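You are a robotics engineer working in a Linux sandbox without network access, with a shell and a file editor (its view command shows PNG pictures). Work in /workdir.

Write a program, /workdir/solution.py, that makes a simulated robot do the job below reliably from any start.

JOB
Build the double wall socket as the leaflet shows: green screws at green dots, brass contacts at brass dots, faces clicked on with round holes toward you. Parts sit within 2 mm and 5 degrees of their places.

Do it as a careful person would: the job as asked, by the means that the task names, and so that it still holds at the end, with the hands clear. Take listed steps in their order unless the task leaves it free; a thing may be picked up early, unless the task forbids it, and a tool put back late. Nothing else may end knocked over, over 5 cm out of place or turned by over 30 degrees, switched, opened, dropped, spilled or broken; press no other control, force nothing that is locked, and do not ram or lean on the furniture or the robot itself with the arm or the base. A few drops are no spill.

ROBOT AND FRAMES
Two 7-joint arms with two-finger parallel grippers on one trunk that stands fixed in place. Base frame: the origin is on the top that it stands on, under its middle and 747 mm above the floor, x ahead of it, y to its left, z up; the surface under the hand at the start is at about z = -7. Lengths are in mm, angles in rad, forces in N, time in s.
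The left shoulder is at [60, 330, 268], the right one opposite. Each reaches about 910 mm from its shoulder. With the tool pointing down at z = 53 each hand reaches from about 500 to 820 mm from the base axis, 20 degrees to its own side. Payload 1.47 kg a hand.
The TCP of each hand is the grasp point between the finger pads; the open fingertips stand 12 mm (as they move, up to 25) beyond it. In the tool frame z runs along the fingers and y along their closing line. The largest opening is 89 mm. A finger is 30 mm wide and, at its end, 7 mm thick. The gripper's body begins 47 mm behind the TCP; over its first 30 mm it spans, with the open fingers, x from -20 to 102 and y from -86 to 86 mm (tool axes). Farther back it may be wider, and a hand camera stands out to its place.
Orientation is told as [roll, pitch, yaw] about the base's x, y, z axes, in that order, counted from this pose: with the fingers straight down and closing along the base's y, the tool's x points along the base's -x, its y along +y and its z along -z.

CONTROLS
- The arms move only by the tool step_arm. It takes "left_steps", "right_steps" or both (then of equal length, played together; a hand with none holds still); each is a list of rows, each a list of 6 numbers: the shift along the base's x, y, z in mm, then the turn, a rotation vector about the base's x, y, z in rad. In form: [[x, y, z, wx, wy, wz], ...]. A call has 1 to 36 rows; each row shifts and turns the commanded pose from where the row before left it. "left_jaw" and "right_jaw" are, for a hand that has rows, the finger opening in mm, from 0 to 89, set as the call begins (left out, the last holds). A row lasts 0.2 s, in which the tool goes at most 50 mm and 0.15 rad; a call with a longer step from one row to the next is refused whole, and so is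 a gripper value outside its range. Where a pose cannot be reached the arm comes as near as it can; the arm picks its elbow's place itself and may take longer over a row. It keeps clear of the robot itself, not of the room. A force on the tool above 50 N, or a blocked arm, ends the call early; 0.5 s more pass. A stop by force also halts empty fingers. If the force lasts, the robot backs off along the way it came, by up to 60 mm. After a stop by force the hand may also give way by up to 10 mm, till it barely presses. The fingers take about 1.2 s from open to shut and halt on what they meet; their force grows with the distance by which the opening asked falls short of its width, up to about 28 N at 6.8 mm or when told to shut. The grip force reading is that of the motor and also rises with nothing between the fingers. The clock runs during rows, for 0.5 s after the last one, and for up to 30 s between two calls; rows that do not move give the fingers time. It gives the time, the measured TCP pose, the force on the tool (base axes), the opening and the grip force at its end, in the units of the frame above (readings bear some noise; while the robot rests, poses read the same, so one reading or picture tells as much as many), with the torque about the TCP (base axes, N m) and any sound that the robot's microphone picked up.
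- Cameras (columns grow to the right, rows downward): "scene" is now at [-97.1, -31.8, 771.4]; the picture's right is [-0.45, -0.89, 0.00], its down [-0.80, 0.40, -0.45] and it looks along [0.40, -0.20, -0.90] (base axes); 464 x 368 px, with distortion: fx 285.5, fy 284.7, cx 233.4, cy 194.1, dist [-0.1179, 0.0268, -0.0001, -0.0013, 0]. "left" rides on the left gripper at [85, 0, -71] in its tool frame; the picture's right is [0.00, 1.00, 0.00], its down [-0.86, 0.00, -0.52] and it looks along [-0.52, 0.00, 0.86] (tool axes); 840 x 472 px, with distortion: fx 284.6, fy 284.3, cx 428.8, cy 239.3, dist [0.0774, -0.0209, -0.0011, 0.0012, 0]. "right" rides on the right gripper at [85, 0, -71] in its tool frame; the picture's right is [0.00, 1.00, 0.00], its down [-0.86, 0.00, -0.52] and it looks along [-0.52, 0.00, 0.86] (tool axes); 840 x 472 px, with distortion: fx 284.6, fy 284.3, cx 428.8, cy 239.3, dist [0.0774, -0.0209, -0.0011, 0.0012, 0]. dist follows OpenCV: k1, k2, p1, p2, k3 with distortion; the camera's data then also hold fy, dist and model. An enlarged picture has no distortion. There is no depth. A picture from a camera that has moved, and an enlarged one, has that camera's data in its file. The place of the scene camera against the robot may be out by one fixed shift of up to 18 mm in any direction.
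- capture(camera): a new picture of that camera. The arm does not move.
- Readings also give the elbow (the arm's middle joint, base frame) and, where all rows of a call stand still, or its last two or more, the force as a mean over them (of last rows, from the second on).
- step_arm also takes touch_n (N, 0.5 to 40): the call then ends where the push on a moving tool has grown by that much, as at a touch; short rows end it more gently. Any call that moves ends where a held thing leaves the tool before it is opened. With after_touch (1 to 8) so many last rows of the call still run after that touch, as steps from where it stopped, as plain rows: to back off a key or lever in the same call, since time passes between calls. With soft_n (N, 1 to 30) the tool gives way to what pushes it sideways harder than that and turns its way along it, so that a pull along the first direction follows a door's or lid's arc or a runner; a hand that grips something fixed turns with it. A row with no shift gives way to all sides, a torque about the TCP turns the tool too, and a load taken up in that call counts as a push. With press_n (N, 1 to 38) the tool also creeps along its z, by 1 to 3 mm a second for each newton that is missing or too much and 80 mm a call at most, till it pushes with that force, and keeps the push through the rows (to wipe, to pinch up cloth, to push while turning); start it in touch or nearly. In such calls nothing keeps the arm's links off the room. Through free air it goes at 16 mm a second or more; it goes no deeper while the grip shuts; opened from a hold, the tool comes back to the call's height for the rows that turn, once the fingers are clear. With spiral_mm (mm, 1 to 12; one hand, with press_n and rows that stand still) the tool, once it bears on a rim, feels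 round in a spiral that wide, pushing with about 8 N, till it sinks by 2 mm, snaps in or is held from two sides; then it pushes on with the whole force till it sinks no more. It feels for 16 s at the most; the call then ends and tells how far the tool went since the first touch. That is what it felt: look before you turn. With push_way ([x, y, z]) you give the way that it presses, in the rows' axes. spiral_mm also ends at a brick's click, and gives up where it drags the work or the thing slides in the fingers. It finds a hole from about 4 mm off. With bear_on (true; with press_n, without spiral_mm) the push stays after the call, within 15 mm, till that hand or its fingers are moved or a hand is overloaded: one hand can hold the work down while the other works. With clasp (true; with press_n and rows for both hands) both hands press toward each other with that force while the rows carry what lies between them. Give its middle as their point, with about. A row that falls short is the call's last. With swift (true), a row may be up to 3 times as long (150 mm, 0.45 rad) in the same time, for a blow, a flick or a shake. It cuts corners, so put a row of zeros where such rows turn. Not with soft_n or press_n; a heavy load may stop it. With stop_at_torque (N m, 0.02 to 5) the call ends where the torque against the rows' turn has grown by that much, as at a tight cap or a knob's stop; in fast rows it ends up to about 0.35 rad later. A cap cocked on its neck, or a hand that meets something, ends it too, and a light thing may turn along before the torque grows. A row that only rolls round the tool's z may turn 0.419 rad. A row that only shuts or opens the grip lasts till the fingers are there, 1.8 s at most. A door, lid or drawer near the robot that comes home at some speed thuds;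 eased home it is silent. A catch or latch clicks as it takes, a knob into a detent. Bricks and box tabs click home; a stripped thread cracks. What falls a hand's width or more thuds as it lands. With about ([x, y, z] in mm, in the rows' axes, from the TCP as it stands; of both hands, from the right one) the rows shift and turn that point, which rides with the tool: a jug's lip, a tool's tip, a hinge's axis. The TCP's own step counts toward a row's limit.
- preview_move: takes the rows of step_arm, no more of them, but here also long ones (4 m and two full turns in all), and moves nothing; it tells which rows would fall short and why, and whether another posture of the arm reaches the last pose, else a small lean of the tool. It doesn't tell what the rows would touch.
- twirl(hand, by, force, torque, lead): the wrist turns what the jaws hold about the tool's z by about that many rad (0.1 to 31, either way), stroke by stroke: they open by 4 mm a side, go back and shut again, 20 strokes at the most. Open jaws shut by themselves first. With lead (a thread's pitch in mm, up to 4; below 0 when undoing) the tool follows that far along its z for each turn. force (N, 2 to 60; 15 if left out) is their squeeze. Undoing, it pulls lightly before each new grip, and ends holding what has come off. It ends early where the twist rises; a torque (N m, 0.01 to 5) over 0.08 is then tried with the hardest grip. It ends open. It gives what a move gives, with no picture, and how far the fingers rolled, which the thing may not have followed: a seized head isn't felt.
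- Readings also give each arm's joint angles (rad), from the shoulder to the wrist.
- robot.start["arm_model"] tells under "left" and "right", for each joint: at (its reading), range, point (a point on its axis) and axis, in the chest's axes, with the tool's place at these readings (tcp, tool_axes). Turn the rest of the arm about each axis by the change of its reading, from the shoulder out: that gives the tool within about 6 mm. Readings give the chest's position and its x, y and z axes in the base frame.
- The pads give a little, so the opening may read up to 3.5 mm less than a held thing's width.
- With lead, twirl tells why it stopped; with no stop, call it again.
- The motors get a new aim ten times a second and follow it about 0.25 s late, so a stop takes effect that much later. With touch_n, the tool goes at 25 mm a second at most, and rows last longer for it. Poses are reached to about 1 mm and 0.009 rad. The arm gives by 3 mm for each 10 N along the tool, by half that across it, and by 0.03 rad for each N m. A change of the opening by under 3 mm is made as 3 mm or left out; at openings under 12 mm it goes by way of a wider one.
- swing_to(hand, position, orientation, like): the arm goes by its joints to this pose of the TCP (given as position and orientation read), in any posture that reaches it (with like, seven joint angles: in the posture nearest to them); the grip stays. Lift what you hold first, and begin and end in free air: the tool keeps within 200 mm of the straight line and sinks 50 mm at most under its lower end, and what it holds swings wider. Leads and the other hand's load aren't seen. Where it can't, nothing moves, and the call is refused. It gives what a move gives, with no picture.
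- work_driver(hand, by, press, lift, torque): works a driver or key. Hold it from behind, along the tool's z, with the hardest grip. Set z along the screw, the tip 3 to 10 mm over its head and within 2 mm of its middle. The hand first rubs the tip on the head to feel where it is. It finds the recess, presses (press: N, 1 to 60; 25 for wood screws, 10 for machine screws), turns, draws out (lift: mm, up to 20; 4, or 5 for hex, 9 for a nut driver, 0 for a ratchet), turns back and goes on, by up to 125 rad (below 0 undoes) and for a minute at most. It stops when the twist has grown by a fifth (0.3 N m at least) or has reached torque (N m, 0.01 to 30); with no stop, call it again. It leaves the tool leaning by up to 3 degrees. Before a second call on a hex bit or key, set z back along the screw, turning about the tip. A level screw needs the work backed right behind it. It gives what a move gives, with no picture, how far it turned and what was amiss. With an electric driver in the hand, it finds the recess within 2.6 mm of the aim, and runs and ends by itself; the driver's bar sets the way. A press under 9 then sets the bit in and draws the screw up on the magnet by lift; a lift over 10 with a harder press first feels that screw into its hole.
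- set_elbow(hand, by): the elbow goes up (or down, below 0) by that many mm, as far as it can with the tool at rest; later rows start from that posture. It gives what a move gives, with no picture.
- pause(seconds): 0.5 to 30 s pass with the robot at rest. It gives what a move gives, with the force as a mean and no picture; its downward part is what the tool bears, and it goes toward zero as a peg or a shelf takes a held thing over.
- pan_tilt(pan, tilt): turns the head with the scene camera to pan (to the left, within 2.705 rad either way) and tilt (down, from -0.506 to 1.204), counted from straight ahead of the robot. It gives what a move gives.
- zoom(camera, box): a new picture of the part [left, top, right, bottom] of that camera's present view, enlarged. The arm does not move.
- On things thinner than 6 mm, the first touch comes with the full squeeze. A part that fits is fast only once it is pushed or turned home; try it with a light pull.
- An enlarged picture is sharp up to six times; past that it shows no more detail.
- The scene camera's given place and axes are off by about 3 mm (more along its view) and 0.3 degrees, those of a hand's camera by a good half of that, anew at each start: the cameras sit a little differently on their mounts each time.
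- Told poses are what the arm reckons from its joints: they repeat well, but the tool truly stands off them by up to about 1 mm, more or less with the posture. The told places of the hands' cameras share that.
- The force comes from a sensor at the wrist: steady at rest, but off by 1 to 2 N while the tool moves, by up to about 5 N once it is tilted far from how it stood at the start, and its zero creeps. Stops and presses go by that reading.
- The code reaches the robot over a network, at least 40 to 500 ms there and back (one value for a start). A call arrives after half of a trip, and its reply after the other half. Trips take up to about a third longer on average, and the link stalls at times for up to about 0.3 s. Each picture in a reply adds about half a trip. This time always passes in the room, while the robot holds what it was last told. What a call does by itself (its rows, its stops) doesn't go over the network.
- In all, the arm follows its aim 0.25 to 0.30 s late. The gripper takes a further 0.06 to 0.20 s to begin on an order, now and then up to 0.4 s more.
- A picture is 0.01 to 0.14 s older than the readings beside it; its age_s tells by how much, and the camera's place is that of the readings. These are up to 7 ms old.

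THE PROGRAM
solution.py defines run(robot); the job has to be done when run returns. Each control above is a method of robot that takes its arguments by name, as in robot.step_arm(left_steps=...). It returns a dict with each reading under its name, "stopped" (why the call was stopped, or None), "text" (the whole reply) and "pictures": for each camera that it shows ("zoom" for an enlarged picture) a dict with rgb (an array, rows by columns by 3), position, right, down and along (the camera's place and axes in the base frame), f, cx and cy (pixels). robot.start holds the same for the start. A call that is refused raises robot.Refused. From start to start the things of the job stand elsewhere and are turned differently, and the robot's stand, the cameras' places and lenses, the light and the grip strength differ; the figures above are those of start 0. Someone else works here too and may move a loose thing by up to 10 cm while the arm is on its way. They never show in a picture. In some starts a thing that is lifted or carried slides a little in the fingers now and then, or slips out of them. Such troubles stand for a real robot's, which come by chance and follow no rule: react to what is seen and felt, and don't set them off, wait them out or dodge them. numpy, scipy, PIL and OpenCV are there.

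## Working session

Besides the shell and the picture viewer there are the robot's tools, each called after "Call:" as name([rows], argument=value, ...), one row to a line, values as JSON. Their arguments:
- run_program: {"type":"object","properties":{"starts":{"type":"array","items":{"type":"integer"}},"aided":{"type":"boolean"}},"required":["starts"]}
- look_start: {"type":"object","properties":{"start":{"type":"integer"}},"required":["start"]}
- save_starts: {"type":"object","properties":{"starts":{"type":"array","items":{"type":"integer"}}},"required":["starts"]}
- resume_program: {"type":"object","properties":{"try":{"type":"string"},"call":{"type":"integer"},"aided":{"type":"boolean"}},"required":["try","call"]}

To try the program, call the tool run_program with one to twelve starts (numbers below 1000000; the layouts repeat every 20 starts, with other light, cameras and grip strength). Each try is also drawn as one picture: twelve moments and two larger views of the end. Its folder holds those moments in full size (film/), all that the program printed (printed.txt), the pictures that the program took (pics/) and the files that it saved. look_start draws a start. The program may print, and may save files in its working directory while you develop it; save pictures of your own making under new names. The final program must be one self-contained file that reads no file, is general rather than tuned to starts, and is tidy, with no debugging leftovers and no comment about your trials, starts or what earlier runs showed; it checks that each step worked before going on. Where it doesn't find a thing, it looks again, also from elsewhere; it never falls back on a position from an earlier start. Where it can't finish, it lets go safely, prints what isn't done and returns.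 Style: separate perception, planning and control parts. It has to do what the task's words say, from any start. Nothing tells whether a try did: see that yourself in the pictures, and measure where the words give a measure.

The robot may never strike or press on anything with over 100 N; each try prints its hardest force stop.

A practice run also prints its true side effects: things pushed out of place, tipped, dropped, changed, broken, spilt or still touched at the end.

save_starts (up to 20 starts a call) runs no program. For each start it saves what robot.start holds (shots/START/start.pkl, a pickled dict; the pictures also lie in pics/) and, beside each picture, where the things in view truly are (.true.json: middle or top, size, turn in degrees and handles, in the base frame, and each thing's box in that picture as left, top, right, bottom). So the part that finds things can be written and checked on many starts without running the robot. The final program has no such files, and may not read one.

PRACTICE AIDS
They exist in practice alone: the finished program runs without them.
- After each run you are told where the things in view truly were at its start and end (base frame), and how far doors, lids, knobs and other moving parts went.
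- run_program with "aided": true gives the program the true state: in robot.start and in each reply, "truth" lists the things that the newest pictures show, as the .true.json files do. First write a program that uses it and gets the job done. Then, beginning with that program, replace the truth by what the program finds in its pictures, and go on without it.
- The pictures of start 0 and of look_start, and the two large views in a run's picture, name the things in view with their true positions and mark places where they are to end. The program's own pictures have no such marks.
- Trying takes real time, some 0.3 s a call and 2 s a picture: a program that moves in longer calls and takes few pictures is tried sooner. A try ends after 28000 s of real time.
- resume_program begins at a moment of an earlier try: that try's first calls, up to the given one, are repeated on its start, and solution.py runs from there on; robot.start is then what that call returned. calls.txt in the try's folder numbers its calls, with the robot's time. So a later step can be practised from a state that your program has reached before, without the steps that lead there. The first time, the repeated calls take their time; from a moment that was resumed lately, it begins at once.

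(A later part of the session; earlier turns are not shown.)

```bash
cd /workdir/dev; ls -la src . | head -80; wc -l src/*
```

```text
.:
total 131040
drwxr-xr-x 3 agent agent      4096 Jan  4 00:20 .
drwxr-xr-x 8 agent agent      4096 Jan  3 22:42 ..
-rw-r--r-- 1 agent agent      2992 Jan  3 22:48 base.py
-rw-r--r-- 1 agent agent       282 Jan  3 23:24 build.py
-rw-r--r-- 1 agent agent      5918 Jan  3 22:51 dims.py
-rw-r--r-- 1 agent agent       626 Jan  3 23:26 ed.py
-rw-r--r-- 1 agent agent      2120 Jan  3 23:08 fing.py
-rw-r--r-- 1 agent agent      1227 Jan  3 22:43 kin.py
-rw-r--r-- 1 agent agent       702 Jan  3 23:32 lay.py
-rw-r--r-- 1 agent agent      2409 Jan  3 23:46 lib.py
-rw-r--r-- 1 agent agent       504 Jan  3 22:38 list.py
-rw-r--r-- 1 agent agent 134090290 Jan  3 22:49 metro_fixed.pkl
-rw-r--r-- 1 agent agent       658 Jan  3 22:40 mont.py
-rw-r--r-- 1 agent agent       883 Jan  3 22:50 rect.py
drwxr-xr-x 2 agent agent      4096 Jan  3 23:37 src
-rw-r--r-- 1 agent agent      1859 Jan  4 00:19 t_dims.py
-rw-r--r-- 1 agent agent      1296 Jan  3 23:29 t_find.py
-rw-r--r-- 1 agent agent       904 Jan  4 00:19 t_held.py
-rw-r--r-- 1 agent agent      1138 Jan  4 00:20 t_tone.py
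-rw-r--r-- 1 agent agent      1623 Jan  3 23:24 x_collect.py
-rw-r--r-- 1 agent agent      4715 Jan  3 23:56 x_log.py

src:
total 100
drwxr-xr-x 2 agent agent  4096 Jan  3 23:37 .
drwxr-xr-x 3 agent agent  4096 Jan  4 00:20 ..
-rw-r--r-- 1 agent agent  8098 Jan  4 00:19 00_head.py
-rw-r--r-- 1 agent agent  7992 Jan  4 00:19 10_models.py
-rw-r--r-- 1 agent agent  9179 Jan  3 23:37 20_fit.py
-rw-r--r-- 1 agent agent 11700 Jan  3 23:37 30_find.py
-rw-r--r-- 1 agent agent  8518 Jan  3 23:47 40_plan.py
-rw-r--r-- 1 agent agent  7934 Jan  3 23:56 50_grasp.py
-rw-r--r-- 1 agent agent  9464 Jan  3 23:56 60_control.py
-rw-r--r-- 1 agent agent 17311 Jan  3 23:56 70_job.py
  203 src/00_head.py
  149 src/10_models.py
  171 src/20_fit.py
  233 src/30_find.py
  161 src/40_plan.py
  153 src/50_grasp.py
  198 src/60_control.py
  352 src/70_job.py
 1620 total
```

```bash
cd /workdir/dev; cat src/00_head.py src/10_models.py
```

```text
"""Builds the double wall socket with two arms.

The file has five parts: geometry, part models, perception, planning and control, followed by the job itself.
Lengths are in mm and angles in rad. A pose is a 4 x 4 matrix in the base frame unless its name says otherwise.
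"""
import itertools
from contextlib import suppress
from dataclasses import dataclass, field
from functools import cached_property, lru_cache

import cv2
import numpy as np
from scipy.spatial import ConvexHull, cKDTree
from scipy.spatial.transform import Rotation

# ======================================================================================================================
# Geometry
# ======================================================================================================================

PI = np.pi
UP = np.array([0.0, 0.0, 1.0])


def pose(shift=(0, 0, 0), turn=(0, 0, 0)):
    """The pose with this origin and this rotation vector."""
    result = np.eye(4)
    result[:3, :3] = cv2.Rodrigues(np.array(turn, float))[0]
    result[:3, 3] = shift
    return result


def flat_pose(place, yaw):
    return pose(place, (0, 0, yaw))


def frame_of(place, axes):
    """The pose with this origin whose x, y and z axes are, as nearly as can be, the three given."""
    return pose(place, Rotation.from_matrix(np.array(axes, float).T).as_rotvec())


def inverse(frame):
    return np.linalg.inv(frame)


def apply(frame, points):
    return np.asarray(points, float) @ frame[:3, :3].T + frame[:3, 3]


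def origin(frame):
    return frame[:3, 3].copy()


def shifted(frame, shift):
    """The frame moved by a shift given in base axes."""
    return pose(shift) @ frame


def raised(frame, height):
    return shifted(frame, UP * height)


def at_height(frame, height):
    return raised(frame, height - frame[2, 3])


def yaw_of(frame):
    return np.arctan2(frame[1, 0], frame[0, 0])


def tilt_of(frame):
    return np.arccos(np.clip(frame[2, 2], -1, 1))


def turn_between(first, second):
    """The shortest rotation vector, in base axes, from one frame's attitude to another's."""
    return Rotation.from_matrix(second[:3, :3] @ first[:3, :3].T).as_rotvec()


def twist_of(frame):
    """A frame's origin and rotation vector as six numbers."""
    return np.r_[origin(frame), turn_between(np.eye(4), frame)]


def gap(first, second):
    """Distance and angle between two frames."""
    return np.linalg.norm(origin(second) - origin(first)), np.linalg.norm(turn_between(first, second))


def level_gap(first, second):
    """The distance between points as seen from above."""
    return np.linalg.norm(np.asarray(first)[..., :2] - np.asarray(second)[..., :2], axis=-1)


def wrap(angle):
    return (angle + PI) % (2 * PI) - PI


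def unit(vectors):
    vectors = np.asarray(vectors, float)
    return vectors / np.maximum(np.linalg.norm(vectors, axis=-1, keepdims=True), 1e-9)


def block(xs, ys, zs):
    """The corners of a box; a single number stands for the span from minus to plus that number."""
    return np.array(list(itertools.product(*[(-s, s) if np.isscalar(s) else s for s in (xs, ys, zs)])), float)


def prism(outline, axis, span):
    """The corners of a convex outline drawn out along one axis."""
    return np.vstack([np.insert(np.array(outline, float), axis, end, axis=1) for end in span])


def bevelled(xs, ys, zs, bevels):
    """The corners of a box whose top edges at low x, high x, low y and high y are cut back at 45 degrees."""
    layers = [block(xs, ys, [zs[0]])]
    for depth in sorted({0.0, *bevels}):
        cut = np.maximum(np.array(bevels) - depth, 0)
        layers.append(block((xs[0] + cut[0], xs[1] - cut[1]), (ys[0] + cut[2], ys[1] - cut[3]), [zs[1] - depth]))
    return np.vstack(layers)


def mirrored(items, axis):
    flip = np.where(np.arange(3) == axis, -1.0, 1.0)
    return [*items, *[item * flip for item in items]]


def ring(centre, radii):
    angles = np.linspace(0, 2 * PI, 21)
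    return np.array(centre) + np.c_[np.c_[np.cos(angles), np.sin(angles)] * radii, 0 * angles]


def rectangle(centre, half_x, half_y):
    return np.array(centre) + np.array([[1, 1, 0], [-1, 1, 0], [-1, -1, 0], [1, -1, 0], [1, 1, 0]]) * [half_x, half_y, 0]


class Shape:
    """A rigid thing made of convex solids, with lines (prints, holes) on its surface."""

    def __init__(self, solids, marks=(), spacing=2.0, fewest=1):
        self.solids, self.marks = solids, marks
        self.spacing, self.fewest = spacing, fewest  # of the points on each line
        self.corners = np.vstack(solids)
        self.hulls = [ConvexHull(solid) for solid in solids]
        faces = [np.unique(hull.equations.round(5), axis=0) for hull in self.hulls]
        most = max(map(len, faces))
        self.planes = np.array([np.resize(planes, (most, 4)) for planes in faces], np.float32)
        self.middle = (self.corners.min(0) + self.corners.max(0)) / 2
        self.radius = np.linalg.norm(self.corners - self.middle, axis=1).max()

    def heights(self, points):
        """Signed distances (solid, face, point) of points over the faces."""
        return self.planes[..., :3] @ np.asarray(points, np.float32).T + self.planes[..., 3:]

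    def distance(self, points):
        """A lower bound on each point's distance from the shape; negative inside."""
        return self.heights(points).max(1).min(0)

    def hides(self, eye, points):
        """For each point, whether the shape lies between it and the eye (both in the shape's frame)."""
        near, far = self.heights(points) + 0.04, self.heights([eye]) + 0.04
        crossing = near / np.where(near == far, 1e-6, near - far)
        enter = np.where(near > 0, np.where(far > 0, 2, crossing), 0).max(1)
        leave = np.where((near <= 0) & (far > 0), crossing, 1).min(1)
        return (enter < leave).any(0)

    def creases(self):
        for solid, hull in zip(self.solids, self.hulls):
            for face, neighbours in enumerate(hull.neighbors):
                for apex, other in enumerate(neighbours):
                    if face < other and hull.equations[face, :3] @ hull.equations[other, :3] < 0.9:
                        yield solid[np.delete(hull.simplices[face], apex)]

    def sample(self, segments):
        points, tangents = [np.empty((0, 3))], [np.empty((0, 3))]
        for start, end in segments:
            count = max(self.fewest, round(np.linalg.norm(end - start) / self.spacing))
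            points.append(start + np.outer((np.arange(count) + 0.5) / count, end - start))
            tangents.append(np.tile(unit(end - start), (count, 1)))
        return np.vstack(points), np.vstack(tangents)

    @cached_property
    def surface(self):
        """Points spread evenly over the outside."""
        triangles = np.vstack([solid[hull.simplices] for solid, hull in zip(self.solids, self.hulls)])
        normals = np.vstack([hull.equations[:, :3] for hull in self.hulls])
        areas = np.linalg.norm(np.cross(triangles[:, 1] - triangles[:, 0], triangles[:, 2] - triangles[:, 0]), axis=1)
        random = np.random.default_rng(0)
        chosen = random.choice(len(areas), 600, p=areas / areas.sum())
        points = (triangles[chosen] * random.dirichlet((1, 1, 1), 600)[..., None]).sum(1)
        return points[self.distance(points + 0.05 * normals[chosen]) > 0]

    @cached_property
    def edges(self):
        """Points and tangents along every line that a camera can see; seams between flush solids are left out."""
        points, tangents = self.sample(self.creases())
        side = unit(np.cross(tangents, [0.31, 0.53, 0.79]))
        inside = np.mean([self.distance(points + 0.1 * (side * np.cos(a) + np.cross(tangents, side) * np.sin(a))) < 0
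                          for a in np.arange(24) * PI / 12], axis=0)
        keep = np.flatnonzero((np.abs(inside - 0.5) > 0.06) & (inside < 0.95))
        keep = keep[np.unique(points[keep].round(1), axis=0, return_index=True)[1]]
        printed = self.sample(pair for mark in self.marks for pair in zip(mark, mark[1:]))
        return np.vstack([points[keep], printed[0]]), np.vstack([tangents[keep], printed[1]])

# ======================================================================================================================
# Part models. Each has its origin under its middle and, when built in, the axes of the jig: x along the nests.
# ======================================================================================================================

NESTS = (26.0, -26.0)
TRAY_SLOTS = (45.0, 15.0, -15.0, -45.0)
GREEN_DOTS = [(8.0, y - 16.82, 0.33) for y in NESTS]
BRASS_DOT = (0.0, 11.28, 15.92)
ROUND_HOLES = [(-23.0, 0.0, 18.56), (7.0, 0.0, 18.56)]


def jig_shape():
    post = prism([(34.52, 0), (34.52, 15.74), (36.43, 18.96), (57.05, 18.96), (57.05, 0)], 1, (-20.56, 20.56))
    ear_guide = prism([(17.14, 18.96), (17.14, 21.24), (19.14, 24.25), (20.56, 24.25), (20.56, 18.96)], 0, (41, 57.05))
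    back_guide = prism([(17.65, 0), (17.65, 6.12), (19.62, 9.21), (21.56, 9.21), (21.56, 0)], 0, (18, 34.52))
    pad = block((18, 34.52), (9.05, 17.65), (0, 1.6))
    nest = mirrored([post, *mirrored([ear_guide, back_guide, pad], 1)], 0)
    return Shape([block(65.5, 61.5, (-12, 0)), *[solid + [0, y, 0] for y in NESTS for solid in nest]],
                 [ring(dot, 4.14) for dot in GREEN_DOTS], 2.5)


def tray_shape():
    spacers = [bevelled((-16.1, 16.1), (y + 2.35, end), (0, 6), (0, 0, 1.1, bevel))
               for y, end, bevel in ((-15, 12.65, 1.1), (15, 42.65, 1.1), (45, 56.9, 0))]
    return Shape([block(31.6, 62, (-5.8, 0)), spacers[0], *mirrored(spacers[1:], 1)], spacing=2.5)


def bracket_shape():
    sheet = (19.42, 20.4)
    neck = [(x, side * y) for x, y in [(34.5, 6.6), (35.5, 7.6), (40.2, 7.9), (45.5, 5.1), (50.8, 2.9)] for side in (1, -1)]
    ear = [(50.8, 2.9), (53, 5.07), (53, 13.6), (52.1, 15.7), (50, 16.6), (45.2, 16.6), (43.1, 15.7), (42.2, 13.6),
           (42.2, 9.3), (49.5, 3)]
    end = [block((32.4, 33.38), 5.82, (0, 20.4)), block((33.38, 34.5), 5.82, sheet), prism(neck, 2, sheet),
           *mirrored([prism(ear, 2, sheet)], 1)]
    tab = [block((3.87, 12.08), (-10.33, -5.82), (0, 0.98)), block((3.87, 12.08), (-11.31, -10.33), (0, 11.26))]
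    hexagon = np.array([(np.sin(angle), np.cos(angle)) for angle in np.arange(6) * PI / 3])
    screw_head = prism(hexagon * 3.28 + [8, 6.72], 1, (-14.88, -11.31))
    holes = [ring((41.4, 0, 19.9), (2, 3.1)), *mirrored([ring((47.8, 11.6, 19.9), 1.9)], 1)]
    return Shape([block(32.4, 5.82, (0, 0.98)), *mirrored(end, 0), *tab, screw_head], mirrored(holes, 0))


def back_shape():
    body, rim, b = (0, 12.81), (12.81, 15.82), 1.02
    ends = mirrored([block((24.61, 31.62), 7.71, body), bevelled((24.61, 29.5), (-7.71, 7.71), rim, (b, b, 0, 0))], 0)
    middle = [block(24.61, 7.71, (0, 3.92)), bevelled((-24.61, 24.61), (-3.08, 3.08), (3.92, 15.82), (0, 0, b, b))]
    dotted_side = [block(31.62, (7.71, 17.03), body), bevelled((-29.5, 29.5), (7.71, 14.88), rim, (b, b, b, b))]
    notched_side = [block(31.62, (-9.55, -7.71), body), bevelled((-29.5, 29.5), (-9.55, -7.71), rim, (0, 0, 0, b)),
                    *[block(xs, (-17.03, -9.55), body) for xs in ((-31.62, 2.81), (13.14, 31.62))],
                    *[bevelled(xs, (-14.88, -9.55), rim, (b, b, b, 0)) for xs in ((-29.5, 2.81), (13.14, 29.5))]]
    return Shape([*ends, *middle, *dotted_side, *notched_side], [ring(BRASS_DOT, 2.06)])


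def contact_shape():
    side = [block(24.05, (1.42, 2.03), (0, 11.3)), *mirrored([block((12.2, 24.05), (0.56, 2.03), (11.3, 17.5))], 0)]
    return Shape([block(24.05, 1.42, (0, 0.6)), *mirrored(side, 1)], spacing=3.0, fewest=4)


def face_shape():
    slots = [rectangle(np.add(hole, (10.5, y, 0)), length, 1.1) for hole in ROUND_HOLES
             for y, length in ((6.3, 4.4), (-6.3, 3.5))]
    return Shape([block(31.63, 17.04, (0, 11.86)), bevelled((-29.05, 29.05), (-14.52, 14.52), (11.86, 18.46), [1.03] * 4)],
                 [*slots, *[ring(hole, 2.7) for hole in ROUND_HOLES]])


def plate_shape():
    sheet = (0, 5.0)
    side = [(end * x, y) for x, y in [(58, 41.39), (58, 55.6), (56.7, 58.7), (53.6, 60)] for end in (1, -1)]
    return Shape([block(29.91, 10.7, sheet), *mirrored([block((29.91, 58), 41.39, sheet)], 0),
                  *mirrored([prism(side, 2, sheet)], 1)], spacing=3.0)


@dataclass(frozen=True)
class Site:
    """A box on a part, two opposite sides of which the pads can take."""
    centre: tuple
    half: tuple
    axis: int  # the fingers close along this axis of the part


@dataclass(frozen=True, eq=False)
class Kind:
    name: str
    shape: Shape
    tone: str  # the colour class of its surface
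    mark: tuple = None  # colour class and places of what tells one end from the other
    sites: tuple = ()  # where it can be held; it is built in by the first
    tip_height: float = 0.0  # of the fingertips over its underside while it is built in
    spare: float = 10.0  # how much wider than the part the fingers come down
    drop: float = 0.0  # how far above its seat it is guided well enough to be let go


def box_sites(half, top):
    """The sites of a box-like part: across it, along it, and from its top to its underside."""
    body = (0, 0, half[2])
    return Site(body, half, 1), Site(body, half, 0), Site((0, 0, top / 2), (*half[:2], top / 2), 2)


JIG = Kind("jig", jig_shape(), "grey", ("green", GREEN_DOTS))
TRAY = Kind("tray", tray_shape(), "warm")
BRACKET = Kind("bracket", bracket_shape(), "brass", ("green", [(8, -13.5, 7.5), (8, -7, 7)]),
               (Site((8, -12.6, 6.7), (3, 2.3, 3), 1), Site((0, 0, 0.5), (30, 5.8, 0.5), 1),
                *[Site((x, 0, 19.9), (3, 16.6, 0.5), 1) for x in (47.5, -47.5)]), 3.0, 16.0, 2.0)
BACK = Kind("back", back_shape(), "dark", ("warm", [BRASS_DOT]), box_sites((31.6, 17, 6.4), 15.8), 3.5, 10.0, 5.0)
BRASS = Kind("brass contact", contact_shape(), "brass", None, box_sites((24, 2, 9), 18), 11.0, 12.0, 7.0)
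TINNED = Kind("tinned contact", BRASS.shape, "silver", None, BRASS.sites, 11.0, 12.0, 7.0)
FACE = Kind("face", face_shape(), "light", ("dark", ROUND_HOLES), box_sites((31.6, 17, 5.9), 18.5), 3.0, 10.0, 2.8)
PLATE = Kind("wall plate", plate_shape(), "light", None, (Site((0, 0, 2.5), (29, 10.7, 2.5), 1),), 1.5, 14.0, 7.5)

# A leaflet leans back on its stand; the origin is the middle of its lower edge.
LEAFLET = Shape([prism([(0, 0), (146, 265), (193, 0)], 1, (-210, 210))])
WALL = Shape([block((0, 500), 2000, (-100, 1500))])


@dataclass(frozen=True)
class Step:
    kind: Kind
    seat: tuple  # the part's origin in the jig's frame
    guides: tuple  # the kinds of the parts that it has to fit into or over


# The leaflet's steps, in their order.
STEPS = [*[Step(kind, (0, nest + y, z), guides)
           for kind, y, z, guides in [(BRACKET, 0, 0, ()), (BACK, 0, 1.5, (BRACKET,)), (BRASS, 5.4, 5.4, (BACK,)),
                                      (TINNED, -5.4, 5.4, (BACK,)), (FACE, 0, 14.3, (BRACKET, BACK))] for nest in NESTS],
         Step(PLATE, (0, 0, 26.2), (FACE,))]
KIT = {JIG: 1, TRAY: 1, PLATE: 1, BRACKET: 2, BACK: 2, FACE: 2, BRASS: 2, TINNED: 2}


def tip_reach(opening):
    """How far the fingertips stand beyond the TCP; they swing on links."""
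    return np.sqrt(55.0 ** 2 - (opening / 2 - 8.93) ** 2) - 29.7


def rounded(half_width, top, bottom, radius):
    """The outline of a rectangle with rounded corners."""
    corner = [(half_width - radius * a, radius * b) for a, b in ((1, 0), (0.293, 0.293), (0, 1))]
    return [(side * x, end + way * z) for x, z in corner for side in (1, -1) for end, way in ((top, 1), (bottom, -1))]


@lru_cache(maxsize=64)
def finger_shape(opening, with_links=True):
    """Both fingers in the tool frame."""
    finger = [prism(rounded(14.7, -38.05, -0.85, 2.9), 1, (0, 2.1)), prism(rounded(15.45, -38.1, 0, 2.3), 1, (2.1, 7.1)),
              block(7.5, (7.1, 14), (-45, -10.8))]
    if with_links:
        finger.append(np.vstack([block(17, (3, 22), [-36]), block(17, (0, 50), [-75])]))
    return Shape(mirrored([solid + [0, opening / 2, tip_reach(opening)] for solid in finger], 1), spacing=1.2)
```

```bash
cd /workdir/dev; cat src/20_fit.py src/30_find.py
```

```text
# ======================================================================================================================
# Perception
# ======================================================================================================================

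class View:
    """An undistorted picture with the pose of its camera and the (shape, pose) bodies that screen part of it."""

    def __init__(self, picture, camera, screens=()):
        self.rgb = np.asarray(picture["rgb"], np.float32)
        self.camera, self.screens = camera, screens
        self.focal = picture["f"]
        self.centre = np.array([picture["cx"], picture["cy"]])

    def project(self, points):
        local = apply(inverse(self.camera), points)
        return self.focal * local[..., :2] / np.maximum(local[..., 2:], 1.0) + self.centre

    def contains(self, pixels, margin=3):
        return ((pixels >= margin) & (pixels < np.array(self.rgb.shape[1::-1]) - 1 - margin)).all(-1)

    def on_level(self, pixels, height):
        """Where the rays through these pixels meet a level plane."""
        pixels = np.asarray(pixels, float)
        rays = np.insert((pixels - self.centre) / self.focal, 2, 1.0, axis=-1) @ self.camera[:3, :3].T
        return origin(self.camera) + rays * (height - self.camera[2, 3]) / np.minimum(rays[..., 2:], -1e-3)

    def sees(self, points, bodies=()):
        """For each point, whether it is in the picture and behind neither the screens nor these further bodies."""
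        seen = self.contains(self.project(points))
        for shape, place in [*self.screens, *bodies]:
            if seen.any():
                local = inverse(place)
                seen[seen] = ~shape.hides(apply(local, origin(self.camera)), apply(local, points[seen]))
        return seen

    def tone(self, name, points):
        """For a table (rows, columns) of points, how much each looks like a colour class; zero outside the picture."""
        pixels = self.project(points)
        return look_up(self.tones[name], pixels) * self.contains(pixels, 0)

    @cached_property
    def tones(self):
        return tones(self)

    @cached_property
    def smooth(self):
        return cv2.GaussianBlur(self.rgb, (0, 0), 0.8)

    @cached_property
    def slopes(self):
        return [cv2.Sobel(self.smooth, -1, *order, scale=1 / 8) for order in ((1, 0), (0, 1))]

    @cached_property
    def grain(self):
        return float(np.median(np.linalg.norm(self.slopes[0][::3, ::3], axis=-1))) + 0.1


def camera_pose(picture):
    return frame_of(picture["position"], [picture["right"], picture["down"], picture["along"]])


def zoom_box(lens, points):
    """A box of the raw picture, in its proportions, round points given in the camera's frame."""
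    size = np.array(lens["rgb"].shape[1::-1])
    rays = np.clip(points[:, :2] / np.maximum(points[:, 2:], 1.0), -1.5, 1.5)
    square = np.minimum((rays ** 2).sum(1, keepdims=True), 2.5)
    pixels = lens["f"] * rays * (1 + lens["dist"][0] * square + lens["dist"][1] * square ** 2) + [lens["cx"], lens["cy"]]
    half = size / 2 * np.clip(((np.ptp(pixels, axis=0) + 24) / size).max(), 1 / 6, 1)
    centre = np.clip((pixels.min(0) + pixels.max(0)) / 2, half, size - half)
    return [int(round(value)) for value in (*(centre - half), *(centre + half))]


def look_up(image, pixels):
    return cv2.remap(image, pixels.astype(np.float32), None, cv2.INTER_LINEAR, borderMode=cv2.BORDER_REPLICATE)


class EdgeScan:
    """The picture edges that lie across a shape's visible lines, and how the lines move with the shape's pose."""

    def __init__(self, view, shape, place, screens, reach, most):
        local, tangents = shape.edges
        points = apply(place, local)
        along = view.project(points + 0.01 * tangents @ place[:3, :3].T) - view.project(points)
        self.scale = view.focal / max(apply(inverse(view.camera) @ place, shape.middle)[2], 30.0)
        chosen = np.flatnonzero(np.linalg.norm(along, axis=1) > 0.003 * self.scale)
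        chosen = chosen[view.sees(points[chosen], [*screens, (shape, place)])]
        self.chosen = chosen = np.sort(np.random.default_rng(0).permutation(chosen)[:most])
        if not len(chosen):
            return
        self.pixels = view.project(points[chosen])
        along = unit(along[chosen])
        self.normals = along[:, ::-1] * [1, -1]
        nudges = np.diag([1e-2] * 3 + [1e-4] * 3)
        self.jacobian = np.stack([((view.project(apply(place @ pose(d[:3], d[3:]), local[chosen])) - self.pixels)
                                   * self.normals).sum(1) / d.sum() for d in nudges], axis=1)
        self.reach = int(np.clip(reach * self.scale, 6, 120))
        self.find_peaks(view, along)

    def find_peaks(self, view, along):
        """Tables (line point, offset) of the nearest edge's place and its distinctness from 0 to 1."""
        offsets = np.arange(-self.reach, self.reach + 1)
        grid = self.pixels[:, None] + offsets[:, None] * self.normals[:, None]
        dx, dy = [np.mean([look_up(slope, grid + side * along[:, None]) for side in (-1.5, 0, 1.5)], axis=0)
                  for slope in view.slopes]
        across, lengthwise = [np.linalg.norm(dx * way[:, :1, None] + dy * way[:, 1:, None], axis=-1)
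                              for way in (self.normals, along)]
        before, after = np.roll(across, 1, 1), np.roll(across, -1, 1)
        clear = np.maximum(across - 1.2 * lengthwise - 1.3 * view.grain, 0)
        weight = clear / (clear + view.grain + 0.012 * look_up(view.smooth, grid).mean(-1))
        peak = (across > before) & (across >= after) & (weight > 0.2)
        peak[:, [0, -1]] = False
        place = offsets + np.where(peak, 0.5 * (after - before) / np.maximum(2 * across - before - after, 1e-6), 1e3)
        index = np.arange(len(offsets))
        lower = np.maximum.accumulate(np.where(peak, index, -10000), axis=1)
        upper = np.minimum.accumulate(np.where(peak, index, 10000)[:, ::-1], axis=1)[:, ::-1]
        nearest = np.where(index - lower < upper - index, lower, upper).clip(0, index[-1])
        self.peak_place = np.take_along_axis(place, nearest, 1).astype(np.float32)
        self.peak_weight = np.take_along_axis(weight * peak, nearest, 1).astype(np.float32)

    def match(self, twists, width):
        """For each trial twist: where the line points ought to lie, and how much each one counts."""
        moved = (twists @ self.jacobian.T).astype(np.float32)
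        cell = np.arange(len(self.chosen)), (moved + self.reach + 0.5).astype(int).clip(0, 2 * self.reach)
        aim = self.peak_place[cell]
        miss = (aim - moved) / max(width * self.scale, 0.9)
        return aim, self.peak_weight[cell] * np.exp(-0.5 * np.minimum(miss * miss, 50))


@dataclass
class Fit:
    pose: np.ndarray
    support: float  # the share of the visible lines that the pictures confirm
    count: int  # the number of visible line points


def fit_pose(views, shape, guess, spread, screens=(), depth=0.0, trials=120, axes=np.eye(4)):
    """Lays a shape's lines on the edges in the views.

    spread is the expected error of the guess along and about a frame's axes, and depth a further one along the line
    of sight; screens are (shape, pose) bodies that may stand in the way. Many trial poses are drawn to the nearest
    edges and the best supported one is kept.
    """
    sight = np.r_[unit(origin(guess) - origin(views[0].camera)), 0, 0, 0]
    errors = np.vstack([np.diag(spread) @ np.kron(np.eye(2), axes[:3, :3].T), depth * sight]) @ np.kron(np.eye(2), guess[:3, :3])
    size = np.linalg.norm([*np.multiply(spread, np.repeat([1, shape.radius / 2], 3)), depth / 6])
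    stiffness = 6.0 * np.linalg.inv(errors.T @ errors)
    random = np.random.default_rng(1)
    place, support, count = guess, 0.0, 0
    for share, number, most in ((1.0, trials, 260), (0.3, trials // 3, 320), (0.0, 1, 900)):
        if number < 1:
            continue
        scans = [EdgeScan(view, shape, place, screens, 2.2 * size * share + 1, most) for view in views]
        scans = [scan for scan in scans if len(scan.chosen)]
        count = sum(len(scan.chosen) for scan in scans)
        if count < 12:
            return Fit(place, 0.0, count)
        jacobian = np.vstack([scan.jacobian for scan in scans])
        products = (jacobian[:, :, None] * jacobian[:, None]).reshape(-1, 36)
        home = twist_of(inverse(place) @ guess)
        twists = random.normal(size=(number, 7)) @ errors * share
        twists[0] = 0
        for width in np.geomspace(np.clip(0.25 * size * share, 0.25, 1.2), 0.13, 8):
            aim, weight = np.concatenate([scan.match(twists, width) for scan in scans], axis=2)
            normal = (weight @ products).reshape(-1, 6, 6) + stiffness
            twists = np.linalg.solve(normal, ((weight * aim) @ jacobian + stiffness @ home)[..., None])[..., 0]
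        supports = np.concatenate([scan.match(twists, 0.2)[1] for scan in scans], axis=1).mean(1)
        best = np.argmax(supports - 0.0005 * ((twists - home) @ stiffness * (twists - home)).sum(1))
        place, support = place @ pose(twists[best, :3], twists[best, 3:]), float(supports[best])
    return Fit(place, support, count)

def ramp(values, low, high):
    return np.clip((values - low) / (high - low), 0, 1)


def tones(view):
    """For each colour class, how much each pixel belongs to it. Brightness is taken against the blue table's."""
    red, green, blue = cv2.split(view.smooth)
    warmth = (red - blue) / (red + blue + 10)
    table = ramp(warmth, -0.26, -0.44) * ramp(blue - green, 0, 8)
    level = (red + green + blue) / 3 / (np.median(blue[table > 0.9]) if (table > 0.9).mean() > 0.01 else 130)
    warm = ramp(warmth, 0.15, 0.27) * ramp(level, 0.1, 0.25)
    plain = (1 - table) * ramp(warmth, 0.33, 0.23)
    ink = cv2.morphologyEx(level, cv2.MORPH_BLACKHAT, np.ones((9, 9))) * plain
    return {"table": table, "warm": warm, "silver": plain, "print": plain * ramp(cv2.blur(ink, (41, 41)), 0.03, 0.06),
            "brass": np.maximum(ramp(warmth, 0.0, 0.2), ramp(level, 1.15, 1.4)),
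            "dark": plain * ramp(level, 1.0, 0.72), "light": plain * ramp(level, 0.7, 1.05),
            "grey": plain * ramp(warmth, 0.14, 0.06) * ramp(level, 1.65, 1.35),
            "green": ramp((green - red) / (green + red + 10), 0.06, 0.2) * ramp(green - 0.75 * blue, 0, 8)}


def level_grid(low, high, cell):
    """Points (row, column, 3) at zero height, with x along the columns and y along the rows."""
    return np.dstack(np.meshgrid(np.arange(low[0], high[0], cell), np.arange(low[1], high[1], cell), [0.0]))


CELL = 2.0
UPRIGHT = 0


@lru_cache(maxsize=None)
def resting_poses(shape):
    """The ways a shape can lie on a level top at zero height, with its middle over the origin; upright comes first."""
    planes = np.unique(ConvexHull(shape.corners).equations.round(3), axis=0)
    downs = [-UP]
    for plane in planes:
        height = -(plane[:3] @ shape.middle + plane[3])
        others = planes[planes[:, :3] @ plane[:3] < 0.95]
        margins = -(others @ [*(shape.middle + height * plane[:3]), 1])
        steady = (margins > 0.09 * height * np.linalg.norm(np.cross(others[:, :3], plane[:3]), axis=1)).all()
        if steady and (np.array(downs) @ plane[:3]).max() < 0.95:
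            downs.append(plane[:3])
    poses = [pose(turn=Rotation.align_vectors([-UP], [down])[0].as_rotvec()) @ pose(-shape.middle) for down in downs]
    return [raised(place, -apply(place, shape.corners)[:, 2].min()) for place in poses]


def levelled(shape, place):
    """The pose laid exactly on one of the sides that the shape can rest on, if it nearly lies on one."""
    up = max((place[:3, :3] @ rest[2, :3] for rest in resting_poses(shape)), key=lambda up: up[2])
    middle = apply(place, shape.middle)
    return pose(middle, np.cross(up, UP)) @ shifted(place, -middle) if up[2] > np.cos(0.035) else place


@lru_cache(maxsize=None)
def stencil(shape, rest):
    """Two heights, and the masks of a resting shape's plan at these heights and of a band round it."""
    place = resting_poses(shape)[rest]
    top = apply(place, shape.corners)[:, 2].max()
    reach = CELL * np.ceil((shape.radius + 8) / CELL)
    grid = level_grid((-reach, -reach), (reach + 1, reach + 1), CELL)
    heights = np.linspace(0.4, top - 0.4, 20)
    solid = np.array([shape.distance(apply(inverse(place), grid.reshape(-1, 3) + UP * height)) < 0.5
                      for height in heights]).reshape(20, *grid.shape[:2])
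    outside = cv2.distanceTransform((~solid.any(0)).astype(np.uint8), cv2.DIST_L2, 5) * CELL
    masks = [solid[:3].any(0), solid[-4:].any(0), (outside > 2.5) & (outside < 7.5)]
    return (heights[1], heights[-2]), [(mask / mask.sum()).astype(np.float32) for mask in masks]


def spot(view, kind, floor, rest, least):
    """Rough poses at which the colours in a picture fit a part that rests at this height, each after its score."""
    shape, eye = kind.shape, origin(view.camera)
    heights, masks = stencil(shape, rest)
    rows, columns = view.rgb.shape[:2]
    ground = view.on_level([(0, 0), (columns, 0), (0, rows), (columns, rows)], floor)[:, :2]
    reach = 1.15 * (eye[2] - floor) + shape.radius
    grid = level_grid(np.maximum(ground.min(0), eye[:2] - reach), np.minimum(ground.max(0), eye[:2] + reach), CELL)
    low, high = [view.tone(kind.tone, grid + UP * (floor + height)) for height in heights]
    layers = [0.5 * low, 0.5 * high, -np.minimum(low, high)]
    middle = len(masks[0]) // 2
    yaws = np.arange(0, 180 if rest == UPRIGHT else 360, 7.5)
    scores = np.array([sum(cv2.filter2D(layer, -1, cv2.warpAffine(mask, turn, mask.shape)) for layer, mask in zip(layers, masks))
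                       for turn in (cv2.getRotationMatrix2D((middle, middle), -yaw, 1) for yaw in yaws)])
    best = scores.max(0) * view.contains(view.project(grid + UP * floor))
    found = []
    while best.max() > least and len(found) < 12:
        cell = np.unravel_index(best.argmax(), best.shape)
        yaw = np.radians(yaws[scores[:, cell[0], cell[1]].argmax()])
        found.append((best[cell], flat_pose(grid[cell] + UP * floor, yaw) @ resting_poses(shape)[rest]))
        best[np.linalg.norm(grid - grid[cell], axis=-1) < 0.7 * shape.radius] = 0
    return found


def tone_share(view, tone, points, bodies):
    """How much the visible ones of these points are of a colour class, or None if none is visible."""
    points = points[view.sees(points, bodies)]
    return float(view.tone(tone, points[None]).mean()) if len(points) else None


def surface_share(view, tone, shape, place, bodies):
    return tone_share(view, tone, apply(place, shape.surface), [*bodies, (shape, place)]) or 0.0


def mark_evidence(view, kind, place):
    """From -1 to 1: whether the part's mark is seen where this pose puts it rather than where half a turn would."""
    if kind.mark is None:
        return 0.0
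    tone, points = kind.mark
    points = (np.array(points)[:, None] + block(0.7, 0.7, [0])).reshape(-1, 3)
    here, there = [view.tone(tone, apply(place @ flat_pose((0, 0, 0), yaw), points)[None]).mean() for yaw in (0, PI)]
    return float(here - there)


def recognise(view, kind, guess, spread, bodies, depth):
    """The fit of a part of this kind that lies about as guessed, either way round, or None if there is none."""
    turns = (0, PI) if kind.mark and tilt_of(guess) < 0.6 else (0,)
    fits = [fit_pose([view], kind.shape, guess @ flat_pose((0, 0, 0), turn), spread, bodies, depth, 300) for turn in turns]
    fit = max(fits, key=lambda fit: fit.support + 0.3 * mark_evidence(view, kind, fit.pose))
    return fit if looks_right(view, kind, fit, bodies) else None


def looks_right(view, kind, fit, bodies):
    """Whether outline and colour are those of this kind. Glare says nothing of a metal: brass has to look yellow."""
    tone, share = ("warm", 0.3) if kind.tone == "brass" else (kind.tone, 0.55)
    return fit.support > 0.38 and fit.count > 60 and surface_share(view, tone, kind.shape, fit.pose, bodies) > share


def find_leaflets(view, table):
    """The poses of the leaflets in a picture: printed white sheets that rise from the table along a straight edge."""
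    grid = level_grid((250, -1200), (950, 900), 6.0) + UP * table
    foot = grid[view.tone("table", grid - [5, 0, 0]) * view.tone("light", grid + [5, 0, 0]) > 0.5]
    foot = foot[::1 + len(foot) // 500]
    across = np.linspace(-200, 200, 11)
    probes = [("table", [(-10, y, 0) for y in across]), ("light", [(4, y, 7) for y in across]),
              ("table", [(4, y, 7) for y in (-240, -225, 225, 240)]),
              ("print", [(0.56 * z, y, z) for y in across[1::2] for z in (50, 125, 200)])]
    places = np.array([flat_pose(point, yaw) for point in foot for yaw in np.linspace(-0.6, 0.6, 31)]).reshape(-1, 4, 4)
    if not len(places):
        return []
    scores = np.ones(len(places))
    for tone, points in probes:
        points = np.array(points) @ places[:, :3, :3].transpose(0, 2, 1) + places[:, None, :3, 3]
        scores *= np.where(view.contains(view.project(points)), view.tone(tone, points), 0.75).mean(1)
    found = []
    while scores.max() > 0.45:
        found.append(places[scores.argmax()])
        scores[np.linalg.norm(places[:, :3, 3] - origin(found[-1]), axis=1) < 350] = 0
    return found


@dataclass(eq=False)
class Thing:
    kind: Kind
    pose: np.ndarray
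    seated: bool = False  # built in and checked
    misses: list = field(default_factory=list)  # the tool poses at which taking it has failed

    @property
    def body(self):
        return self.kind.shape, self.pose

    @property
    def middle(self):
        return apply(self.pose, self.kind.shape.middle)

    @property
    def corners(self):
        return apply(self.pose, self.kind.shape.corners)

    def plan_gap(self, points):
        """How near these points come to the thing's outline as seen from above; negative within it."""
        sides = ConvexHull(self.corners[:, :2]).equations
        return (np.atleast_2d(points)[:, :2] @ sides[:, :2].T + sides[:, 2]).max(1).min()


class Bench:
    """What is known of the table and the things on it."""
    CORNERS = (-150, -900), (800, 900)

    def __init__(self):
        self.table = -6.0  # a first guess, until the jig has been measured
        self.leaflets, self.things, self.last_seen = [], [], {}
        self.grid = level_grid(*self.CORNERS, CELL)
        self.bare = np.zeros(self.grid.shape[:2], bool)

    def all_of(self, kind):
        return [thing for thing in self.things if thing.kind is kind]

    def loose(self, kind):
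        return [thing for thing in self.all_of(kind) if not thing.seated]

    def missing(self):
        return [kind for kind, count in KIT.items() if len(self.all_of(kind)) < count]

    @property
    def jig(self):
        return self.all_of(JIG)[0]

    def bodies(self, place, reach=60.0, without=None):
        """The (shape, pose) of the things round a place."""
        return [thing.body for thing in self.things
                if thing is not without and level_gap(thing.middle, place) < reach + thing.kind.shape.radius]

    def move_with_load(self, carrier, place):
        """Gives the jig or the tray a new pose, and with it the things that lie in it."""
        change = place @ inverse(carrier.pose)
        for thing in [thing for thing in self.things if carrier.plan_gap(thing.middle) < 0]:
            thing.pose = change @ thing.pose

    def lose(self, thing):
        self.things.remove(thing)
        self.last_seen[thing.kind] = thing.middle

    def tall_bodies(self):
        """The leaflets, and the wall that runs behind them square to the jig."""
        bodies = [(LEAFLET, place) for place in self.leaflets]
        for jig in self.all_of(JIG) if bodies else ():
            behind = max(apply(inverse(jig.pose) @ place, LEAFLET.corners)[:, 0].max() for place in self.leaflets)
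            bodies.append((WALL, jig.pose @ pose((behind, 0, 0))))
        return bodies

    def note_surroundings(self, view):
        """Adds the leaflets and the bare table that this picture shows."""
        for place in find_leaflets(view, self.table):
            if all(gap(place, known)[0] > 25 for known in self.leaflets):
                self.leaflets.append(place)
        points = self.grid + UP * self.table
        steep = level_gap(points, origin(view.camera)) < 1.2 * (view.camera[2, 3] - self.table)
        self.bare |= steep & (view.tone("table", points) > 0.7)

    def room(self):
        """A function that gives for points their level distance from all that isn't bare table; negative on that."""
        inside, outside = [cv2.distanceTransform(mask.astype(np.uint8), cv2.DIST_L2, 5) for mask in (self.bare, ~self.bare)]
        distances = (inside - outside) * CELL
        return lambda points: look_up(distances, (points[None, :, :2] - self.CORNERS[0]) / CELL)[0]
```

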